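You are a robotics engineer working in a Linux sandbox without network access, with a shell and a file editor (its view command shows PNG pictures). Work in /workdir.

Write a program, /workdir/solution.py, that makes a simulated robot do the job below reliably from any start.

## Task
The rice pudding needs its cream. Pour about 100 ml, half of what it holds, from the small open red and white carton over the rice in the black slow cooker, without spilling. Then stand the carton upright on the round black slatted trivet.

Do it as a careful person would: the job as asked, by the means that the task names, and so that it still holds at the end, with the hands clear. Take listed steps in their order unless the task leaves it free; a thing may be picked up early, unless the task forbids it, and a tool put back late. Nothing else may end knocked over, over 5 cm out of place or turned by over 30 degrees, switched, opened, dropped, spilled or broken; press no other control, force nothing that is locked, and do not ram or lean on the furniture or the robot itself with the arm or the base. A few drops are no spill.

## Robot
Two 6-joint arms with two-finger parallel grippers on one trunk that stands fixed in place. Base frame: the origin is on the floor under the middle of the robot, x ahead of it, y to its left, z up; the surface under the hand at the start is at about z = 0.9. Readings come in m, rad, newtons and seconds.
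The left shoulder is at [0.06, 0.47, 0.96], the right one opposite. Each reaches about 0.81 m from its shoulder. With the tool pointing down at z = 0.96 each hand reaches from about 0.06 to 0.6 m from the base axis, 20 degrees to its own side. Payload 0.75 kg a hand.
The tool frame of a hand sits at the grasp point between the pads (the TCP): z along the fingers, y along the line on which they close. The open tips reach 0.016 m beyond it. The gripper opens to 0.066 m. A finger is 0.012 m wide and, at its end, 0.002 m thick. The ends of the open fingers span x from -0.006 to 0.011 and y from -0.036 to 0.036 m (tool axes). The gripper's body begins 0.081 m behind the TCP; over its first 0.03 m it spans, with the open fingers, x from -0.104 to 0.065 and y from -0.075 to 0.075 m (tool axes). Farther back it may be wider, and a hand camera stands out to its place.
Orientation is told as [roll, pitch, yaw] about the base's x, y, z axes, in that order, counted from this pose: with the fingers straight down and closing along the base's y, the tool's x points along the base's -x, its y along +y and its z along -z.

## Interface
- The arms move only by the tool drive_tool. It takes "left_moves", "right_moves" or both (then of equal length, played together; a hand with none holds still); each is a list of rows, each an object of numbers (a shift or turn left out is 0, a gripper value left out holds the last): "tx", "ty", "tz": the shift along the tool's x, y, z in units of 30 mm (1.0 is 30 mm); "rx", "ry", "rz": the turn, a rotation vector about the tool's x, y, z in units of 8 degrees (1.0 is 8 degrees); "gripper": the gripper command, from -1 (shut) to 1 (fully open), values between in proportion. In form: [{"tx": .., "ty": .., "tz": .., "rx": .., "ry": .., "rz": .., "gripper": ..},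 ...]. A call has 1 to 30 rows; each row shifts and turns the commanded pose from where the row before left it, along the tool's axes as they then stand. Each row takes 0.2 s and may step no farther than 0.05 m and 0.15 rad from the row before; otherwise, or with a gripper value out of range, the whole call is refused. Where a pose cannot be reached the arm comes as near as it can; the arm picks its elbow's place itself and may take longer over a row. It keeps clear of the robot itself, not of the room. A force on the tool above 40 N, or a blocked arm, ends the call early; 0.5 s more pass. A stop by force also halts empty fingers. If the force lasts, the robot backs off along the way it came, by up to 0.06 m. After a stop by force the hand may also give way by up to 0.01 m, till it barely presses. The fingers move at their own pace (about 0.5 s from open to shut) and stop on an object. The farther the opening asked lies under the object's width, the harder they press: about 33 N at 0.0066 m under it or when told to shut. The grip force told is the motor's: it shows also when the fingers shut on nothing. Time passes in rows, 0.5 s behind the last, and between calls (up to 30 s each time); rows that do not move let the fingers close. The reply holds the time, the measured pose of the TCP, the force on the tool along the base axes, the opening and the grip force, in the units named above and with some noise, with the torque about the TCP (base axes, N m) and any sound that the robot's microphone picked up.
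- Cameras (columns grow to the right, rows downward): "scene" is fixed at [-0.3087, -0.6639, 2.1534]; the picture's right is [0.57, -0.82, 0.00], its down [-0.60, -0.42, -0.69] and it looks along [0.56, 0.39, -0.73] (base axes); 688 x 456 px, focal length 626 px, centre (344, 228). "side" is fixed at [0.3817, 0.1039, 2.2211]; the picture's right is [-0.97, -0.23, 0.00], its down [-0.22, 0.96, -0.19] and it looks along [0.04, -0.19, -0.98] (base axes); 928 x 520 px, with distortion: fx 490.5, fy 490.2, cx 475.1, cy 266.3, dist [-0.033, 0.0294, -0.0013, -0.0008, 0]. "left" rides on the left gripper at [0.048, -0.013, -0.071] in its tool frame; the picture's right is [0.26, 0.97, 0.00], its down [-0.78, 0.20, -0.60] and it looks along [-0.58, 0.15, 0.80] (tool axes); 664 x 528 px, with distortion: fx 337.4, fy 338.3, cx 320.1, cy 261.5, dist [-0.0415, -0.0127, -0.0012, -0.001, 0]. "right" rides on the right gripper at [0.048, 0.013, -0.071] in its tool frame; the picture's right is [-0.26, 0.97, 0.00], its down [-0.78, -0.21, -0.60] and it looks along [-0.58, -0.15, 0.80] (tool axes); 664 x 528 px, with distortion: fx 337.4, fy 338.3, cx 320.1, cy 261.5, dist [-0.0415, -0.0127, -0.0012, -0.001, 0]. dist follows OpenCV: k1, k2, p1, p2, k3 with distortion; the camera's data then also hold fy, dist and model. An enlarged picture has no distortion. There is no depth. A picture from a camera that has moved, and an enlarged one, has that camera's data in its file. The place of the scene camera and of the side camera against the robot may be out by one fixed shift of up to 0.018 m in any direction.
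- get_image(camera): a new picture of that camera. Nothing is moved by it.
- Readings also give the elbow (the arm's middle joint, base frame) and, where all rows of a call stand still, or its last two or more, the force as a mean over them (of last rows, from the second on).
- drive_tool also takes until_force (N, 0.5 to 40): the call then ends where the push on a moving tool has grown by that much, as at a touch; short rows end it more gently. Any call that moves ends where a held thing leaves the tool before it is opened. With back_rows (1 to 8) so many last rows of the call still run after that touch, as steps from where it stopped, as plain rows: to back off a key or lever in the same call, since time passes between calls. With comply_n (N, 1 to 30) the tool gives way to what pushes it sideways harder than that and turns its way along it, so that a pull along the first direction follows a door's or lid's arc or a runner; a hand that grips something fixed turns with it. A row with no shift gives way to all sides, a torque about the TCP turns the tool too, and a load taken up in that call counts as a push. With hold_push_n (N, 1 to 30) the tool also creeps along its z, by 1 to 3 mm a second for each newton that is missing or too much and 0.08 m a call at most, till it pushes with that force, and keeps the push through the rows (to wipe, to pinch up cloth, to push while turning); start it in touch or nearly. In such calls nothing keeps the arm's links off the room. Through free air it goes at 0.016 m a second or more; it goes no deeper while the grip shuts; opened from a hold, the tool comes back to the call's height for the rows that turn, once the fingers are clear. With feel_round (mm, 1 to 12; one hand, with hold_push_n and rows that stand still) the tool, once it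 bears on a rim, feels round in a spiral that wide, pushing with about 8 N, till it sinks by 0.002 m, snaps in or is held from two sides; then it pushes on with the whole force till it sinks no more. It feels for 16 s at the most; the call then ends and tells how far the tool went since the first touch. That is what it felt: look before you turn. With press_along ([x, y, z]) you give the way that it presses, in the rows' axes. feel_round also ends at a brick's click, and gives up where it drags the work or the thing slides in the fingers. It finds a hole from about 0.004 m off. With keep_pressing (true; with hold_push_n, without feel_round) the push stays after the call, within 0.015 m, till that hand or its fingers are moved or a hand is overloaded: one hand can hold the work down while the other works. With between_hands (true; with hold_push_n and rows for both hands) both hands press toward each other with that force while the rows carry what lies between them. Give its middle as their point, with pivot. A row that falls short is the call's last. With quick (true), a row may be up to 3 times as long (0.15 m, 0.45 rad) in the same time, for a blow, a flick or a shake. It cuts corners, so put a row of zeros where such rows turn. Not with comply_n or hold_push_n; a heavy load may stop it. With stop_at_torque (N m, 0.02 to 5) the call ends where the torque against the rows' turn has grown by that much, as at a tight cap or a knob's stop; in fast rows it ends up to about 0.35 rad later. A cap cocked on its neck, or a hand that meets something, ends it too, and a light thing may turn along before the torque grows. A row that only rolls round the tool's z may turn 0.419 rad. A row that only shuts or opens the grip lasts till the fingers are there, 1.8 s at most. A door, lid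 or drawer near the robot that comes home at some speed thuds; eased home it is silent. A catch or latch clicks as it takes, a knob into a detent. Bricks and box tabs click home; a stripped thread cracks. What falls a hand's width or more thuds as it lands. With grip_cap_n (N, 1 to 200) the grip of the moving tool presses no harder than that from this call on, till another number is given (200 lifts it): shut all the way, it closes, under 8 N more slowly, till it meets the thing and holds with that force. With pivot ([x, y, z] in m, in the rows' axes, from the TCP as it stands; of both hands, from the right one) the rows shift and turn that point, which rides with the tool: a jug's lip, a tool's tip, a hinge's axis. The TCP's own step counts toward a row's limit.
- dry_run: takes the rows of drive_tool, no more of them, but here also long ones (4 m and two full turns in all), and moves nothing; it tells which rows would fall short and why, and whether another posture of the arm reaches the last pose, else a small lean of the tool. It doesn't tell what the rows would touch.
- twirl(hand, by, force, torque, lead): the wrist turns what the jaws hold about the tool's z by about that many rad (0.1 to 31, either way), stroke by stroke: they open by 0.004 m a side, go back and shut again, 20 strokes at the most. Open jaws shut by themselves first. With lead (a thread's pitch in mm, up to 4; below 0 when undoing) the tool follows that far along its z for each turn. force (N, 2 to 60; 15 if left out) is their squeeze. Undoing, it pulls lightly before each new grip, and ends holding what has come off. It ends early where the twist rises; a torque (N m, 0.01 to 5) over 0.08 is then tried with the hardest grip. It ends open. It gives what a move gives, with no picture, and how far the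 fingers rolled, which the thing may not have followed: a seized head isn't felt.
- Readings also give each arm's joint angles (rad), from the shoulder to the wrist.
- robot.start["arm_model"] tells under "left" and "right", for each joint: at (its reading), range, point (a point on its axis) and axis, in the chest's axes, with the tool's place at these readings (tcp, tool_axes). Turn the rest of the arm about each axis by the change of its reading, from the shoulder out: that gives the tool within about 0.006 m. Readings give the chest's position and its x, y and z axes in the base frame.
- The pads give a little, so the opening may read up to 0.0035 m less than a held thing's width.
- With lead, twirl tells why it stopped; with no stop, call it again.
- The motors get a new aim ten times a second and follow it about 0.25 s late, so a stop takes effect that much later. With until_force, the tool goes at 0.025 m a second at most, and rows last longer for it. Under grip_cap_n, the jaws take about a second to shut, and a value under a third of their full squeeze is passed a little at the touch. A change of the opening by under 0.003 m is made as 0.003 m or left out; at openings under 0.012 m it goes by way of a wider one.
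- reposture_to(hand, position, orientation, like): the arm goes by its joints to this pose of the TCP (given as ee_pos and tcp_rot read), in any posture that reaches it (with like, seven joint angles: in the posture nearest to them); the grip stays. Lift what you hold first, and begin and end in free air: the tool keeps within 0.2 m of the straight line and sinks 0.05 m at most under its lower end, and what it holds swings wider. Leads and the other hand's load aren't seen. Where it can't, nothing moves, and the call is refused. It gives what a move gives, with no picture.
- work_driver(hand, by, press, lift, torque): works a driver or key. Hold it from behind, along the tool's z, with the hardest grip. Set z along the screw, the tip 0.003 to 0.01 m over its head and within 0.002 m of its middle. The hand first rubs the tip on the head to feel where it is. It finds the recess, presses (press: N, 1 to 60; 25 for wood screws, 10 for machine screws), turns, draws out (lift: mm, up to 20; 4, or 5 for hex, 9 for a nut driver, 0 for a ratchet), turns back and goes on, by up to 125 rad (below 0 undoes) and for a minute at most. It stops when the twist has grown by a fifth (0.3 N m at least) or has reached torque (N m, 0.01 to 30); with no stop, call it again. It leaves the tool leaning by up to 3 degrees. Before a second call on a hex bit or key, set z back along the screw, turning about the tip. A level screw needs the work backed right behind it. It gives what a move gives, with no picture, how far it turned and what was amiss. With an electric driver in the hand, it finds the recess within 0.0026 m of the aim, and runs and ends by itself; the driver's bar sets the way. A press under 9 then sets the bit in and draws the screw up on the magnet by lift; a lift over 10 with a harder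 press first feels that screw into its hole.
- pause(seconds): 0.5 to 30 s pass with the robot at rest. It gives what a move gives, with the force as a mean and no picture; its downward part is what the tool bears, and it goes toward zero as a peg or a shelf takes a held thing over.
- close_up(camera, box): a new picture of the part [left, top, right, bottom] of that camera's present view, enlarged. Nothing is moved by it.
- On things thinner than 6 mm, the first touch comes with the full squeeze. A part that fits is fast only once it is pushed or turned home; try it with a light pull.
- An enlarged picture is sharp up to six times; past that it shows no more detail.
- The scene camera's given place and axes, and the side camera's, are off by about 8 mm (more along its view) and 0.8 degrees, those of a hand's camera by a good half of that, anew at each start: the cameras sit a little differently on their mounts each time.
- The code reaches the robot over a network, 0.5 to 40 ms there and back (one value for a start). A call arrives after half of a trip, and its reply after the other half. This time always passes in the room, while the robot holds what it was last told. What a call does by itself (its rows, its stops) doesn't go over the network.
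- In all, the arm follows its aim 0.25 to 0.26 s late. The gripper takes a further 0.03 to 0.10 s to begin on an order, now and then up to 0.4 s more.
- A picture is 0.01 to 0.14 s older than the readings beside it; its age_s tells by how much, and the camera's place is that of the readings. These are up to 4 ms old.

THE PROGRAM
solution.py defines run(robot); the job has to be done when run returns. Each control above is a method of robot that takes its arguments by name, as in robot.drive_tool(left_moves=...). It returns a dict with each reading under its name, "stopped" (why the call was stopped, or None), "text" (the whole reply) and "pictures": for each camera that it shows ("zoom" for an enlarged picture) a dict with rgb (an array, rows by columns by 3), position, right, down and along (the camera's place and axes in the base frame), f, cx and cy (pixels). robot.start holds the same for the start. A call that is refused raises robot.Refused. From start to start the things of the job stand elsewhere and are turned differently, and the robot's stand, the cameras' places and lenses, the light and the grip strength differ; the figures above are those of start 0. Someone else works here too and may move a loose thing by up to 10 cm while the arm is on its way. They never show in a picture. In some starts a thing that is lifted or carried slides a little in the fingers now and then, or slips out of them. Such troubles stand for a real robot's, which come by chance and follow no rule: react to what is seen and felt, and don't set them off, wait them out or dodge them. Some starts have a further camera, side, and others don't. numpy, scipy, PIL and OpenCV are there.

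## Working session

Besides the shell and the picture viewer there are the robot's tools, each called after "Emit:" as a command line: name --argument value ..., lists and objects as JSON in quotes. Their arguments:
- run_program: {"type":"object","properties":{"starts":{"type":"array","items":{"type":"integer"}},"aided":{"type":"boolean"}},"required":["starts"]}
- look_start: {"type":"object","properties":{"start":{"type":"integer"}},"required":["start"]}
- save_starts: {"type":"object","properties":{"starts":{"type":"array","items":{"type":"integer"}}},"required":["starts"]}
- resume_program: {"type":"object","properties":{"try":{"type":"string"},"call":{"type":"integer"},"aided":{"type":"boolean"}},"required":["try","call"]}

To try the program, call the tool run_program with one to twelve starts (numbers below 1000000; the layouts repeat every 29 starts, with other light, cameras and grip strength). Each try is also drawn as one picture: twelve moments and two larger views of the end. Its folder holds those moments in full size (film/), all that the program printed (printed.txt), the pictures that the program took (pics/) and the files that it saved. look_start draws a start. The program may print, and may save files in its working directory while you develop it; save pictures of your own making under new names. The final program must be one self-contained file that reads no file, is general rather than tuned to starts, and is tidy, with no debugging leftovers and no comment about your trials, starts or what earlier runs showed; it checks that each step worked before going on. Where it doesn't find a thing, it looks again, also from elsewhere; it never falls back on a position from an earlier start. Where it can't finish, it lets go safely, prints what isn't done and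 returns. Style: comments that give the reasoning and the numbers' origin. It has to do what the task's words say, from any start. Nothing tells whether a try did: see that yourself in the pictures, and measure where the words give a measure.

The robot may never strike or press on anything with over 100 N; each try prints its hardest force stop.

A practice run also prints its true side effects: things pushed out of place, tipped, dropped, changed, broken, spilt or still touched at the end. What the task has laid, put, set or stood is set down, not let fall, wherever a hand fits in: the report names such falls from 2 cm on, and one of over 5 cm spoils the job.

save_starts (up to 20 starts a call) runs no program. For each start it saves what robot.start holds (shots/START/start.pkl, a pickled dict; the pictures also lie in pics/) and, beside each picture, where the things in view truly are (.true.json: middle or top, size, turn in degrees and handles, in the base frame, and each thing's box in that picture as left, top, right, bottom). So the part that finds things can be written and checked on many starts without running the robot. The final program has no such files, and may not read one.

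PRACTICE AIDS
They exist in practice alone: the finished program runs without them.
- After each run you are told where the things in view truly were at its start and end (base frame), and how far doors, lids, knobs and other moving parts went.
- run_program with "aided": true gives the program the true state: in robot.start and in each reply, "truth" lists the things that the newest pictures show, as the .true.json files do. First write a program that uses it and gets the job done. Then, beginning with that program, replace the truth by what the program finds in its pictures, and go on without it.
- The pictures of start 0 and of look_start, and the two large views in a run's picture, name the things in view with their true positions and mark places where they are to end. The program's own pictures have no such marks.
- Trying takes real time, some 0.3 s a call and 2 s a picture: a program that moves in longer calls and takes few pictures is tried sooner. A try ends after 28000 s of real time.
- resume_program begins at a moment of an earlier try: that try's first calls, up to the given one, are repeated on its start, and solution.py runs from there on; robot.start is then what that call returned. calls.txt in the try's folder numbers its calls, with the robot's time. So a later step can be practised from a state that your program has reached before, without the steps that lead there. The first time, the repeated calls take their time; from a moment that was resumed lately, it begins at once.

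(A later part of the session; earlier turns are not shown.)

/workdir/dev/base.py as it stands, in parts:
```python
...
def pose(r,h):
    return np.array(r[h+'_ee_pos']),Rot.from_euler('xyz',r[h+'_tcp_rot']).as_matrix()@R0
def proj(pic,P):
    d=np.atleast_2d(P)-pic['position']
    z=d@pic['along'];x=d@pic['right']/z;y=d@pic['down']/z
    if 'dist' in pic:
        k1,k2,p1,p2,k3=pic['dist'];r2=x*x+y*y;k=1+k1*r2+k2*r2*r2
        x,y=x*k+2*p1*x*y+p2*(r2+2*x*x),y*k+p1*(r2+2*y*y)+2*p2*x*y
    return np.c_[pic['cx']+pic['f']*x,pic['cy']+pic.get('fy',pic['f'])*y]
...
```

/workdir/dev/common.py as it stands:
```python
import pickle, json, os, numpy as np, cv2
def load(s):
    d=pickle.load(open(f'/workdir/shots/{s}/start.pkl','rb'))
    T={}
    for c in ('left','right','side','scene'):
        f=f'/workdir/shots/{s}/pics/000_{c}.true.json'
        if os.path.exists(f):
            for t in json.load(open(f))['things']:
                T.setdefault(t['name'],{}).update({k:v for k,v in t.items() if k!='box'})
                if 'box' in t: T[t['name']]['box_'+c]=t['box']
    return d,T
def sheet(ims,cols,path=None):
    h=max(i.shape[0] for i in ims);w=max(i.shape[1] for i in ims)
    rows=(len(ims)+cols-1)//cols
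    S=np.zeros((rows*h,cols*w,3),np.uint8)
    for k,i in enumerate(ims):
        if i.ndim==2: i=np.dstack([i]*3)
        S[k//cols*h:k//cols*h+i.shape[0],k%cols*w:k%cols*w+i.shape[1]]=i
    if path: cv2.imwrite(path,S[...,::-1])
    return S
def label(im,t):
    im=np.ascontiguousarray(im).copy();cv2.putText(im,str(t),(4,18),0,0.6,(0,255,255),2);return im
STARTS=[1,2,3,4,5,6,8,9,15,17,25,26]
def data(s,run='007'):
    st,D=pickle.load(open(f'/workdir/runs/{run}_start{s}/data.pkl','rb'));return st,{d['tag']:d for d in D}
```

View /workdir/dev/a.png

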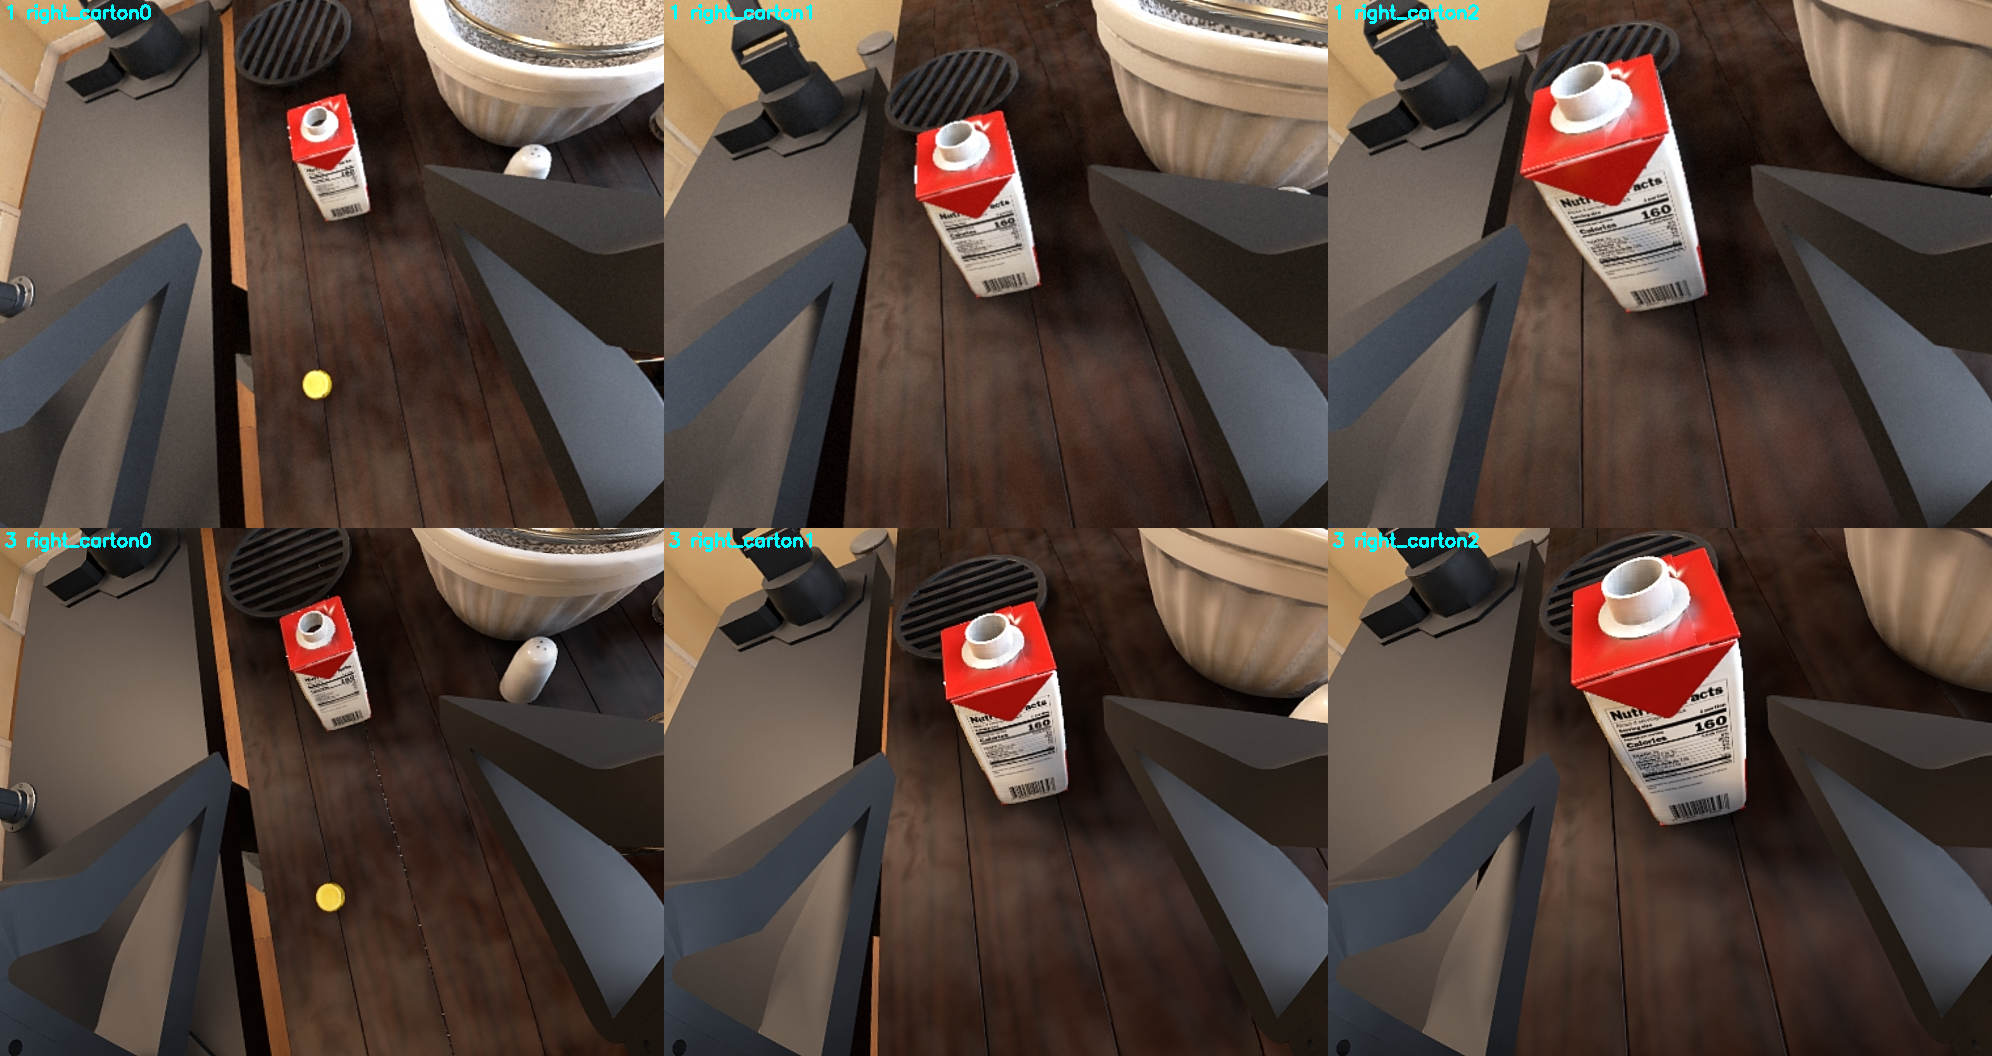

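```bash
cd /workdir/dev; cat > t4.py <<'E'
from common import *
ims=[]
st,D=data(3)
for h in('right','left'):
  for t in ['wall1','wall0','wall-1']:
    im=D[h+'_'+t]['pic']['rgb'];im=(255*(im/255.)**0.6).astype(np.uint8)
    ims.append(label(im,f'{t} {D[h+"_"+t]["r"][h+"_grip_width"]}'))
sheet(ims,3,'a.png')
E
python3 t4.py
```

```text
(no output)
```

View /workdir/dev/a.png

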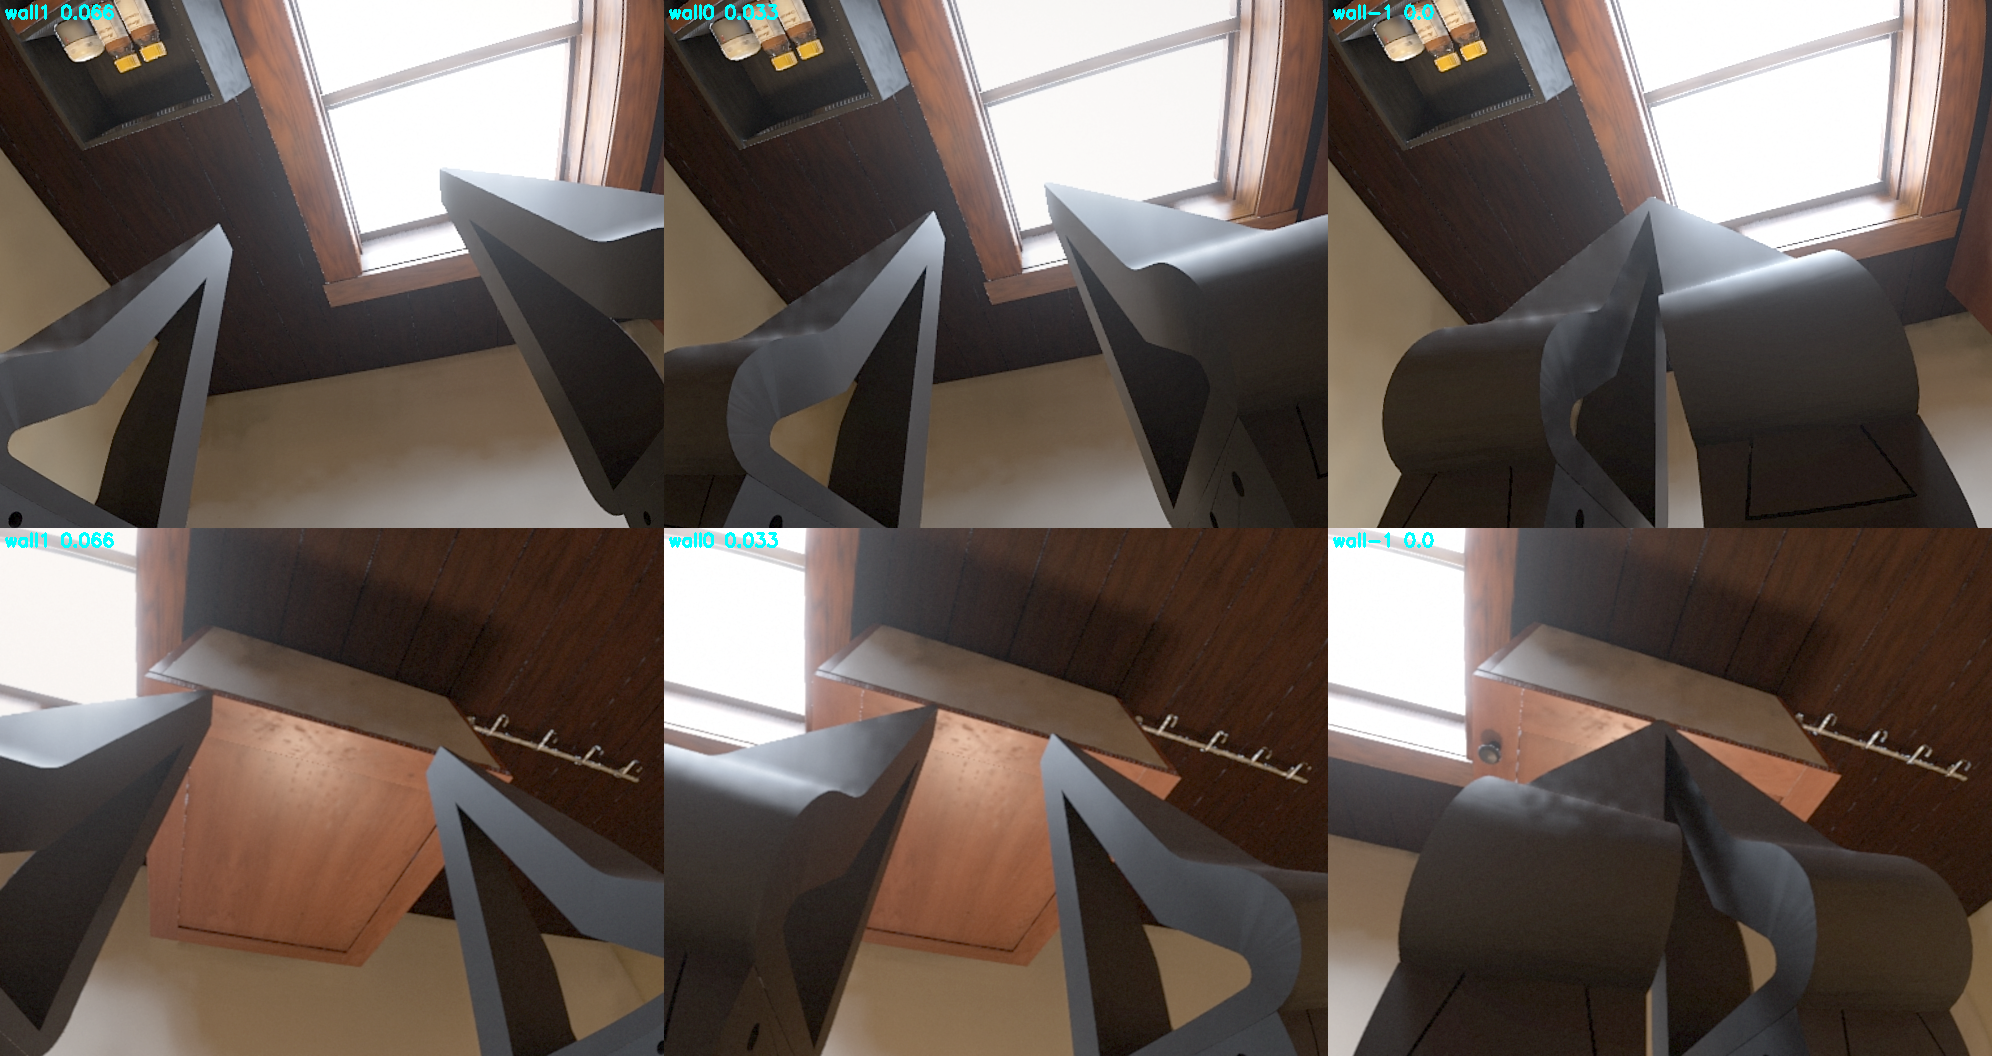

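```bash
cd /workdir/dev; cat > fing.py <<'E'
from common import *
from base import *
from scipy.optimize import least_squares
from scipy import ndimage as ndi
def toolcam(st,h):
    pic=dict(st['pictures'][h]);p,R=pose(st,h)
    for k in('right','down','along'):pic[k]=R.T@pic[k]
    pic['position']=R.T@(pic['position']-p);return pic
def moved(c,x):
    c=dict(c);c['position']=c['position']+x[:3]
    if len(x)>3:
        Q=Rot.from_rotvec(x[3:6]).as_matrix()
        for k in('right','down','along'):c[k]=Q@c[k]
    return c
def side(P,sg,w):
    P=np.array(P,float);return np.c_[P[:,0],sg*(P[:,1]+w/2),P[:,2]]
if __name__=='__main__':
    st,D=data(3);c=toolcam(st,'right');print({k:c[k] for k in('position','right','down','along')})
    # picked points
    pts=[('A',-1,.066,220,225),('B',-1,.066,232,250),('E',-1,.066,206,279),('A',1,.066,441,169),('B',1,.066,442,202),('E',1,.066,469,219),('F',1,.066,612,488),
     ('A',-1,.033,270,212),('B',-1,.033,281,238),('E',-1,.033,262,266),('A',1,.033,382,185),('E',1,.033,403,236),('F',1,.033,510,505),('A',1,0,323,198)]
    N='ABEF'
    def res(x):
        cc=moved(c,x[:3]);M={n:[x[3+2*i],0,x[4+2*i]] for i,n in enumerate(N)}
        return np.r_[np.concatenate([proj(cc,side([M[n]],sg,w))[0]-[u,v] for n,sg,w,u,v in pts]),x[[0,2]]*100]
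    r=least_squares(res,[0,0,0,.006,.016,-.006,.016,0,0,-.01,-.04]);print(r.x.round(4),r.fun.round(1))
    cc=moved(c,r.x[:3])
    def onplane(u,v,y):
        K=np.array([[cc['f'],0,cc['cx']],[0,cc['fy'],cc['cy']],[0,0,1]]);a,b=cv2.undistortPoints(np.array([[[u,v]]],float),K,cc['dist'])[0,0]
        d=cc['along']+a*cc['right']+b*cc['down'];return cc['position']+d*(y-cc['position'][1])/d[1]
    print('innerbottom',onplane(191,527,-.033),onplane(590,497,.033),onplane(260,527,-.0165))
    print('window upper',onplane(150,345,-.033),onplane(595,308,.033),'lower',onplane(158,527,-.033))
    for u,v,y in((0,356,-.033),(664,195,.033)):print([onplane(u,v,y*k).round(4) for k in(1.3,1.5,1.7)])
    for u,v,y in((95,340,-.0165),(560,222,.0165)):print([onplane(u,v,y+np.sign(y)*k).round(4) for k in(.01,.0165,.023)])
    for u,v,y in((165,320,-1e-9),(470,258,1e-9)):print([onplane(u,v,y+np.sign(y)*k).round(4) for k in(.01,.0165,.023)])
E
python3 fing.py
```

```text
{'position': array([ 0.04805235,  0.0128903 , -0.07176539]), 'right': array([-2.57470653e-01,  9.66277864e-01, -4.02289708e-04]), 'down': array([-0.77552289, -0.20682036, -0.59644323]), 'along': array([-0.5764247 , -0.15318439,  0.80268473])}
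[ 0.     -0.004  -0.      0.0064  0.0158 -0.0034  0.016   0.0031 -0.0058
 -0.0044 -0.0581] [  0.6  -1.2   1.9  -0.6   0.2  -0.9   4.4   0.3   4.8  -1.3   5.8   0.4
   7.4  -2.    2.6  -1.    2.3   0.    5.2  -1.2   3.2  -1.3  -1.   -0.6
 -22.9   5.3   4.5  -0.3   0.   -0. ]
innerbottom [-0.01756422 -0.033      -0.05333642] [-0.01485871  0.033      -0.05597373] [-0.0109398  -0.0165     -0.05570469]
window upper [ 0.00974057 -0.033      -0.03261732] [ 0.01376336  0.033      -0.04467778] lower [-0.0080488  -0.033      -0.05585669]
[array([ 0.0242, -0.0429, -0.0445]), array([ 0.0211, -0.0495, -0.0411]), array([ 0.0181, -0.0561, -0.0376])]
[array([ 0.0232,  0.0429, -0.0387]), array([ 0.0184,  0.0495, -0.0323]), array([ 0.0136,  0.0561, -0.0259])]
[array([ 0.024 , -0.0265, -0.0447]), array([ 0.0196, -0.033 , -0.0397]), array([ 0.0152, -0.0395, -0.0347])]
[array([ 0.0276,  0.0265, -0.0452]), array([ 0.02  ,  0.033 , -0.0354]), array([ 0.0125,  0.0395, -0.0256])]
[array([ 0.0305, -0.01  , -0.0511]), array([ 0.0245, -0.0165, -0.044 ]), array([ 0.0184, -0.023 , -0.0369])]
[array([ 0.0454,  0.01  , -0.0686]), array([ 0.0296,  0.0165, -0.05  ]), array([ 0.0139,  0.023 , -0.0314])]
```

```bash
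cd /workdir/dev; cat > t4.py <<'E'
from common import *
st,D=data(3)
ims=[]
for t,pts in (('wall1',[(220,235),(441,190)]),('wall0',[(270,225),(382,200)]),('wall-1',[(323,215)])):
    im=D['right_'+t]['pic']['rgb'];im=(255*(im/255.)**0.6).astype(np.uint8)
    for u,v in pts:
        c=cv2.resize(im[v-40:v+60,u-50:u+50],None,fx=6,fy=6,interpolation=cv2.INTER_CUBIC)
        ims.append(label(c,f'{t} origin {u-50},{v-40}'))
sheet(ims,3,'a.png')
E
python3 t4.py
```

```text
(no output)
```

View /workdir/dev/a.png

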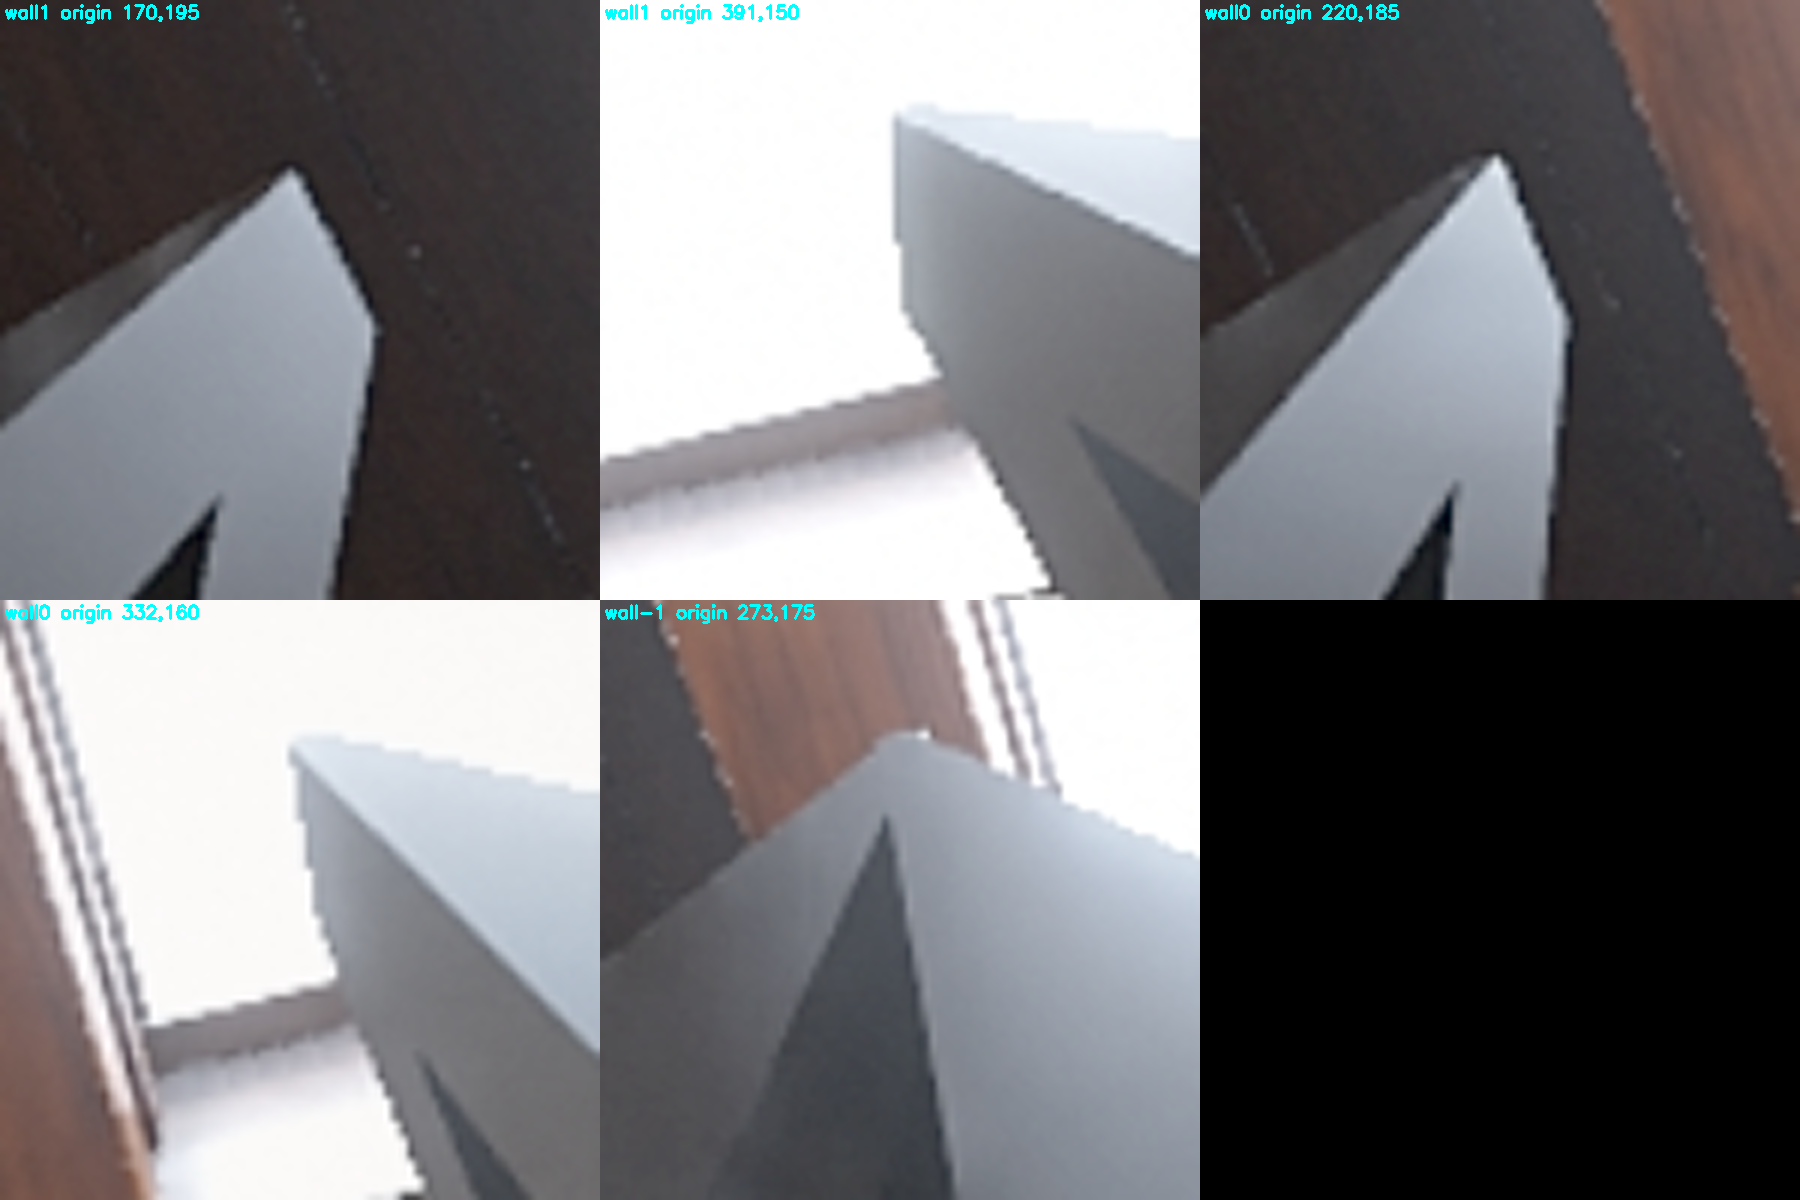

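```bash
cd /workdir/dev; cat > fing2.py <<'E'
from fing import *
st,D=data(3);c=toolcam(st,'right')
pts=[('A',-1,.066,218.3,222.5),('B',-1,.066,232.3,248.5),('E',-1,.066,206.3,277),('A',1,.066,439.8,168.8),('B',1,.066,441,201.5),('E',1,.066,469,218.5),
 ('A',-1,.033,269,209.7),('B',-1,.033,281,238),('E',-1,.033,262.5,264.5),('A',1,.033,380,183.8),('B',1,.033,384.5,214),('E',1,.033,401,234),('A',1,0,323,197)]
lines=[('B','D',-1,.066,191,527),('B','D',1,.066,590,497),('B','D',-1,.033,260,527),('B','D',1,.033,497,520),
 ('O','C',-1,.066,0,356),('O','C',1,.066,664,195),('O','C',-1,.033,95,340),('O','C',1,.033,560,222),('O','C',-1,0,165,320),('O','C',1,0,470,258),
 ('O','C',-1,.066,170,250),('O','C',1,.066,491,172),('O','C',-1,.033,220,240),('O','C',1,.033,432,191.5),('O','C',-1,0,273,234.5),('O','C',1,0,373,217.5),
 ('E','F',-1,.066,158,527),('E','F',1,.066,612,488),('E','F',-1,.033,234,527),('E','F',1,.033,510,505),
 ('E','G',-1,.066,130,368),('E','G',1,.066,595,308),('E','G',-1,.033,192,378),('E','G',1,.033,475,340),
 ('A','H',-1,.066,95,333),('A','H',1,.066,585,235),('A','H',1,.033,462,262),('A','H',-1,.033,165,330)]
N=dict(A=[.006,0,.016],B=[-.006,0,.016],E=[.003,0,-.005],O=[.006,.001,.016],C=[.02,.016,-.035],D=[-.015,0,-.055],F=[-.008,0,-.055],G=[.01,0,-.035],H=[.02,0,-.035])
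x0=np.r_[0,0,0,np.ravel(list(N.values()))]
def un(c,u,v):
    K=np.array([[c['f'],0,c['cx']],[0,c['fy'],c['cy']],[0,0,1]]);a,b=cv2.undistortPoints(np.array([[[u,v]]],float),K,c['dist'])[0,0];return c['along']+a*c['right']+b*c['down']
def res(x):
    cc=moved(c,x[:3]);M=dict(zip(N,x[3:].reshape(-1,3)));o=[proj(cc,side([M[n]],sg,w))[0]-[u,v] for n,sg,w,u,v in pts]
    for a,b,sg,w,u,v in lines:
        P=side([M[a],M[b]],sg,w)-cc['position'];n=np.cross(*P);n/=np.linalg.norm(n);o.append([un(cc,u,v)@n*337])
    return np.r_[np.concatenate(o),(x-x0)*30]
r=least_squares(res,x0);np.set_printoptions(suppress=True,linewidth=150);print(r.x[:3].round(4),dict(zip(N,r.x[3:].reshape(-1,3).round(4).tolist())),r.fun[:-30].round(1))
E
python3 fing2.py
```

```text
[ 0.0031 -0.0028 -0.0035] {'A': [0.0096, -0.0001, 0.0132], 'B': [-0.0005, -0.0003, 0.0134], 'E': [0.0034, 0.0016, -0.0046], 'O': [0.0109, -0.0024, 0.0151], 'C': [0.0185, 0.0211, -0.0328], 'D': [-0.0238, 0.0056, -0.0513], 'F': [-0.0141, 0.0064, -0.0521], 'G': [0.0098, 0.0039, -0.0348], 'H': [0.0189, 0.005, -0.0347]} [-0.2  0.3 -0.   0.5 -0.1 -0.3 -0.2  0.1 -0.2 -0.3  0.4  0.6  0.5  0.4  0.2 -0.3  0.8 -0.3  0.1 -0.6  0.2 -0.   0.3  0.   0.  -0.  -2.  -2.   1.2
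  1.5  2.1 -4.1 -9.5 -1.7  2.   0.8 -1.3 -0.   0.2 -0.9 -0.1  1.1 -0.2  1.7  2.2 -0.2 -2.6 -1.1  1.6  0.9 -1.4 -0.4  0.5  1.2]
```

```bash
cd /workdir/dev; cat > fing3.py <<'E'
from fing import *
import time
np.set_printoptions(suppress=True,linewidth=170)
M=dict(A=[0.0096,-0.0001,0.0132],B=[-0.0005,-0.0003,0.0134],E=[0.0034,0.0016,-0.0046],O=[0.0096,0.001,0.0132],C=[0.0185,0.0211,-0.0328],D=[-0.0238,0.0056,-0.0513],F=[-0.0141,0.0064,-0.0521],G=[0.0098,0.0039,-0.0348],H=[0.0189,0.005,-0.0347])
M={k:np.array(v)+[-.003,0,.003] for k,v in M.items()}
SEG=[('A','B',6),('B','D',14),('O','C',14),('A','H',10),('E','F',10),('E','G',8)]
def grad(rgb,s):
    L=cv2.GaussianBlur(np.log(rgb.astype(np.float32)+12),(0,0),s)
    return cv2.Sobel(L,-1,1,0)/8*s,cv2.Sobel(L,-1,0,1)/8*s
def samples(M,w):
    P=[];Q=[]
    for sg in(1,-1):
        for a,b,n in SEG:
            A,B=side([M[a],M[b]],sg,w);t=np.linspace(.12,.88,n)[:,None];P.append(A+t*(B-A));Q.append(np.tile((B-A)/np.linalg.norm(B-A),(n,1)))
    return np.vstack(P),np.vstack(Q)
def normals(c,P,Q):
    d=proj(c,P+Q*1e-4)-proj(c,P);d/=np.linalg.norm(d,axis=1)[:,None];return np.c_[-d[:,1],d[:,0]]
def search(c,pics,M,w=.066):
    P,Q=samples(M,w);n=normals(c,P,Q);best=np.zeros(3)
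    for step,k,s in((.0008,12,2.5),(.0002,5,1.2)):
        g=np.arange(-k,k+1)*step;X=best+np.stack(np.meshgrid(g,g,g),-1).reshape(-1,3)
        uv=proj(c,(P[None]-X[:,None]).reshape(-1,3)).reshape(len(X),-1,2).astype(np.float32);sc=0
        for im in pics:
            gx,gy=grad(im,s);a=cv2.remap(gx,uv,None,cv2.INTER_LINEAR);b=cv2.remap(gy,uv,None,cv2.INTER_LINEAR)
            e=np.linalg.norm(a*n[:,0,None].astype('f')+b*n[:,1,None].astype('f'),axis=2);sc=sc+(e/(e+.05)).mean(1)/len(pics)
        best=X[sc.argmax()]
    return best,sc.max()
if __name__=='__main__':
  out={};ims=[]
  for s in STARTS:
    st,D=data(s)
    for h in('right','left'):
        c=toolcam(st,h);pics=[d['pic']['rgb'] for t,d in D.items() if t.startswith(h) and t[len(h)+1:] in('start','wall1','carton0','trivet0')]
        t=time.time();x,sc=search(c,pics,M);out[s,h]=x;print(s,h,(x*1000).round(1),round(sc,2),round(time.time()-t,1))
        im=(255*(pics[-1]/255.)**.6).astype(np.uint8).copy()
        for u,v in proj(moved(c,x),samples(M,.066)[0]):cv2.circle(im,(int(u),int(v)),2,(0,255,0),-1)
        ims.append(im)
  pickle.dump(out,open('off.pkl','wb'));sheet(ims[:6],3,'a.png')
E
python3 fing3.py
```

```text
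1 right [-5.   3.6  5.8] 0.7 0.4
1 left [ 1.2  0.4 -2.8] 0.76 0.3
2 right [-1.  -1.6 -1. ] 0.74 0.3
2 left [-4.8 -4.4  3.8] 0.76 0.3
3 right [ 0.  -2.8 -0.8] 0.73 0.3
3 left [-3.8 -1.   0.8] 0.77 0.3
4 right [-2.4 -1.6 -4. ] 0.72 0.3
4 left [-0.2 -2.4 -3. ] 0.76 0.4
5 right [0.6 5.8 7.2] 0.67 0.3
5 left [-9.8  4.6  5.6] 0.61 0.3
6 right [-7.8  4.2  4.4] 0.71 0.3
6 left [-3.2  0.2  2.2] 0.76 0.3
8 right [-9.2  2.   6.4] 0.69 0.3
8 left [-5.8 -0.6 10. ] 0.74 0.4
9 right [3.6 5.2 0.6] 0.72 0.3
9 left [-6.6  2.6  3.8] 0.75 0.3
15 right [-2.8 -2.8  0. ] 0.71 0.3
15 left [-7.  -0.6 -0.2] 0.77 0.3
17 right [-0.2  0.2  4.6] 0.72 0.3
17 left [-2.4 -2.  -1. ] 0.77 0.4
25 right [-4.2  0.8  6.8] 0.67 0.3
25 left [-7.   0.8 -2.2] 0.76 0.3
26 right [-2.8  2.   0.8] 0.72 0.3
26 left [-4.   0.4 -0.6] 0.76 0.3
```

View /workdir/dev/a.png

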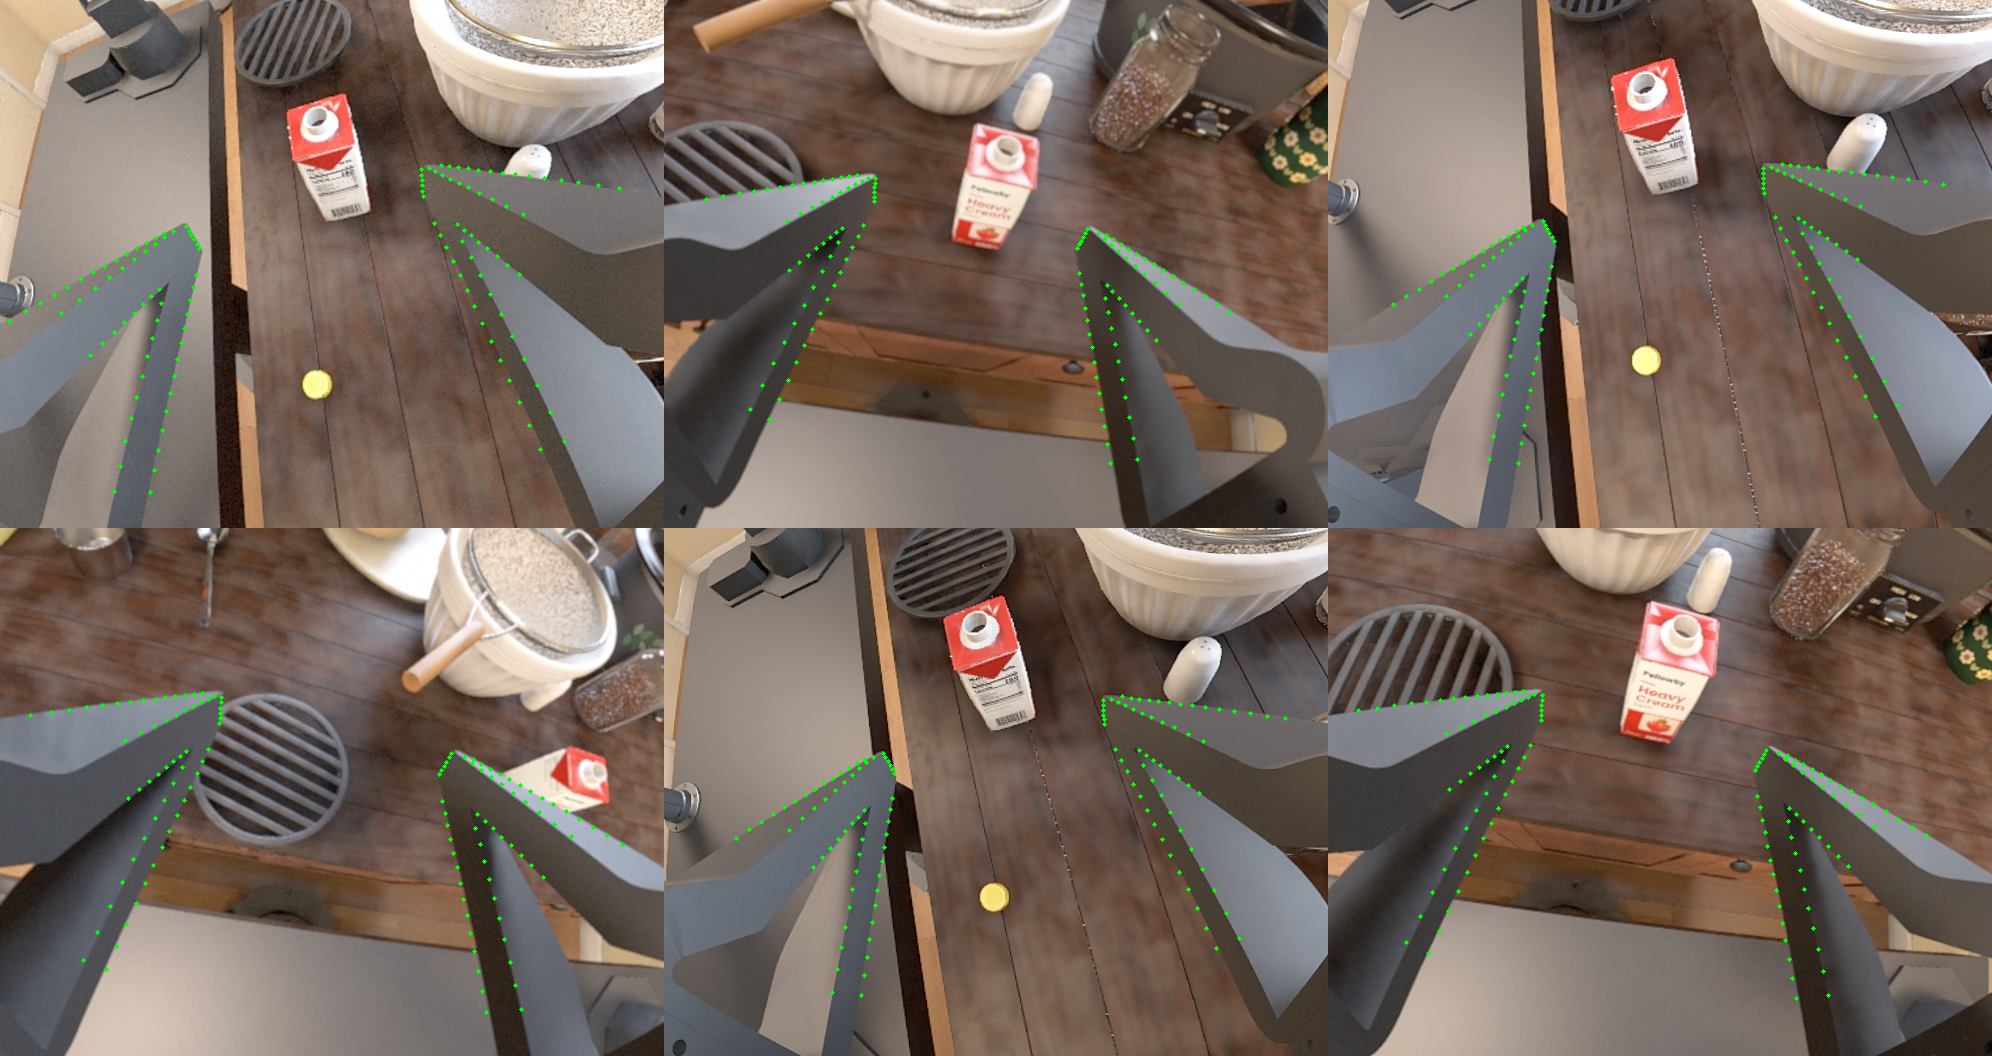

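```bash
cd /workdir/dev; cat > fing4.py <<'E'
from fing3 import *
off=pickle.load(open('off.pkl','rb'));keys=list(off)
cams={};G={}
for s in STARTS:
    st,D=data(s)
    for h in('right','left'):
        cams[s,h]=toolcam(st,h)
        G[s,h]={.066:[d['pic']['rgb'] for t,d in D.items() if t.startswith(h) and t[len(h)+1:] in('start','wall1','carton0','trivet0','crock0')],.033:[D[h+'_wall0']['pic']['rgb']]}
names=list(M);m0=np.ravel([M[k] for k in names]);x=np.r_[m0,np.ravel([np.r_[off[k],0,0,0] for k in keys])];nm=len(m0)
def unp(x):return dict(zip(names,x[:nm].reshape(-1,3))),dict(zip(keys,x[nm:].reshape(-1,6)))
from scipy.sparse import lil_matrix
for it,reach in enumerate((8,5,3,3)):
    Mm,X=unp(x);obs=[]
    for k in keys:
        for w,pics in G[k].items():
            c=moved(cams[k],X[k]);P,Q=samples(Mm,w);uv=proj(c,P);n=normals(c,P,Q);o=np.arange(-reach,reach+.1,.25)
            S=(uv[:,None]+o[None,:,None]*n[:,None]).astype('f');e=0
            for im in pics:
                gx,gy=grad(im,1.2);e=e+np.linalg.norm(cv2.remap(gx,S,None,1)*n[:,0,None,None]+cv2.remap(gy,S,None,1)*n[:,1,None,None],axis=2)/len(pics)
            j=e.argmax(1);ok=(e.max(1)>.04)&(j>0)&(j<len(o)-1)&(uv>10).all(1)&(uv<[654,518]).all(1);obs.append((k,w,ok,uv+o[j,None]*n,n))
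    def res(x):
        Mm,X=unp(x);S={w:samples(Mm,w)[0] for w in(.066,.033)}
        return np.r_[np.concatenate([((proj(moved(cams[k],X[k]),S[w])-uv)*n).sum(1)*ok for k,w,ok,uv,n in obs]),(x[:nm]-m0)*100,(x[nm:].reshape(-1,6)/[.004,.004,.004,.008,.008,.008]).ravel()]
    for _ in range(3):
        r=res(x);J=np.array([(res(x+1e-6*d)-r)/1e-6 for d in np.eye(len(x))]).T;W=1/(1+(r/1.)**2);W[-len(x):]=1
        x=x-np.linalg.solve(J.T@(J*W[:,None]),J.T@(W*r))
    r=res(x)[:-len(x)];print(it,np.median(abs(r[r!=0])),(r!=0).mean())
Mm,X=unp(x);print({k:v.round(4).tolist() for k,v in Mm.items()})
XX=np.array(list(X.values()));print((XX*[1e3,1e3,1e3,57.3,57.3,57.3]).round(1),XX.mean(0),XX.std(0))
R=r.reshape(len(obs),2,-1);i=0
for a,b,n in SEG:print(a,b,[np.median(R[:,sd,i:i+n][R[:,sd,i:i+n]!=0]).round(2) for sd in(0,1)],np.median(abs(R[:,:,i:i+n][R[:,:,i:i+n]!=0])).round(2),(R[:,:,i:i+n]!=0).mean().round(2));i+=n
pickle.dump((Mm,X),open('ba.pkl','wb'))
E
time python3 fing4.py
```

```text
0 0.2911188051519783 0.9516129032258065
1 0.27644033985981165 0.9504368279569892
2 0.2701079184398498 0.9655577956989247
3 0.2577215877369753 0.9514448924731183
{'A': [0.0096, -0.0, 0.015], 'B': [-0.0005, -0.0, 0.0151], 'E': [0.0033, 0.0018, -0.0034], 'O': [0.009, -0.0009, 0.0193], 'C': [0.019, 0.0221, -0.032], 'D': [-0.0232, 0.0062, -0.0491], 'F': [-0.0145, 0.0068, -0.0523], 'G': [0.0106, 0.0059, -0.0415], 'H': [0.0194, 0.0056, -0.0372]}
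[[-1.5  3.7  4.1  0.4 -0.1 -0.2]
 [ 4.5  0.3 -5.2 -0.3  0.3  0.1]
 [ 2.4 -0.9 -2.7  0.2 -0.1  0.2]
 [-1.5 -5.1  2.1 -0.3 -0.1 -0.2]
 [ 3.1 -1.7 -2.8  0.3  0.2  0.5]
 [-0.  -1.4  0.  -0.4 -0.6 -0. ]
 [ 1.1 -0.7 -5.4  0.4 -0.3  0.2]
 [ 2.7 -3.  -5.3  0.   0.4 -0.4]
 [ 3.9  5.5  4.8 -0.4  0.3 -0.1]
 [-7.7  4.   6.5  0.1  0.3  0. ]
 [-4.1  4.2  2.5  0.2 -0.2 -0.2]
 [-0.  -0.3  0.3 -0.   0.1 -0.3]
 [-6.   1.7  3.6 -0.3  0.4 -0.2]
 [-2.7 -1.2  7.9  0.1  0.2 -0.4]
 [ 6.9  5.6 -1.5  0.2  0.2  0.1]
 [-3.4  2.1  2.2  0.1 -0.1 -0.3]
 [ 0.6 -2.7 -2.5  0.4  0.1 -0.2]
 [-3.4 -0.3 -2.2 -0.1 -0.1  0.4]
 [ 3.2  0.3  2.6 -0.3 -0.   0.2]
 [ 0.6 -2.8 -3.  -0.7  0.3 -0. ]
 [-0.6  1.   4.6 -0.3 -0.2  0.2]
 [-3.1  0.2 -3.3 -0.7 -0.7  0.1]
 [ 1.1  1.5 -1.4 -0.1 -0.2 -0.4]
 [-0.6  0.1 -2.2  0.1 -0.2 -0.2]] [-0.00018773  0.00041694  0.0001514  -0.00087233 -0.0000143  -0.00097889] [0.0033962  0.00269242 0.00377394 0.00537343 0.0048668  0.00433173]
A B [np.float64(0.04), np.float64(-0.03)] 0.26 0.99
B D [np.float64(-0.02), np.float64(-0.02)] 0.24 0.99
O C [np.float64(-0.04), np.float64(0.0)] 0.28 0.9
A H [np.float64(-0.05), np.float64(-0.01)] 0.22 0.98
E F [np.float64(0.06), np.float64(0.01)] 0.25 0.99
E G [np.float64(0.09), np.float64(-0.03)] 0.35 0.87
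real	0m6.771s
user	0m7.931s
sys	0m0.256s
```

```bash
cd /workdir/dev
cat > t4.py <<'E'
from common import *
ims=[]
for s in STARTS:
    st,D=data(s)
    ims.append(label(D['right_carton2']['pic']['rgb'][:330,170:440],f'{s} R'))
for s in STARTS:
    st,D=data(s)
    if 'left_carton2' in D: ims.append(label(D['left_carton2']['pic']['rgb'][:330,200:470],f'{s} L'))
sheet(ims,7,'a.png')
E
python3 t4.py
```

```text
(no output)
```

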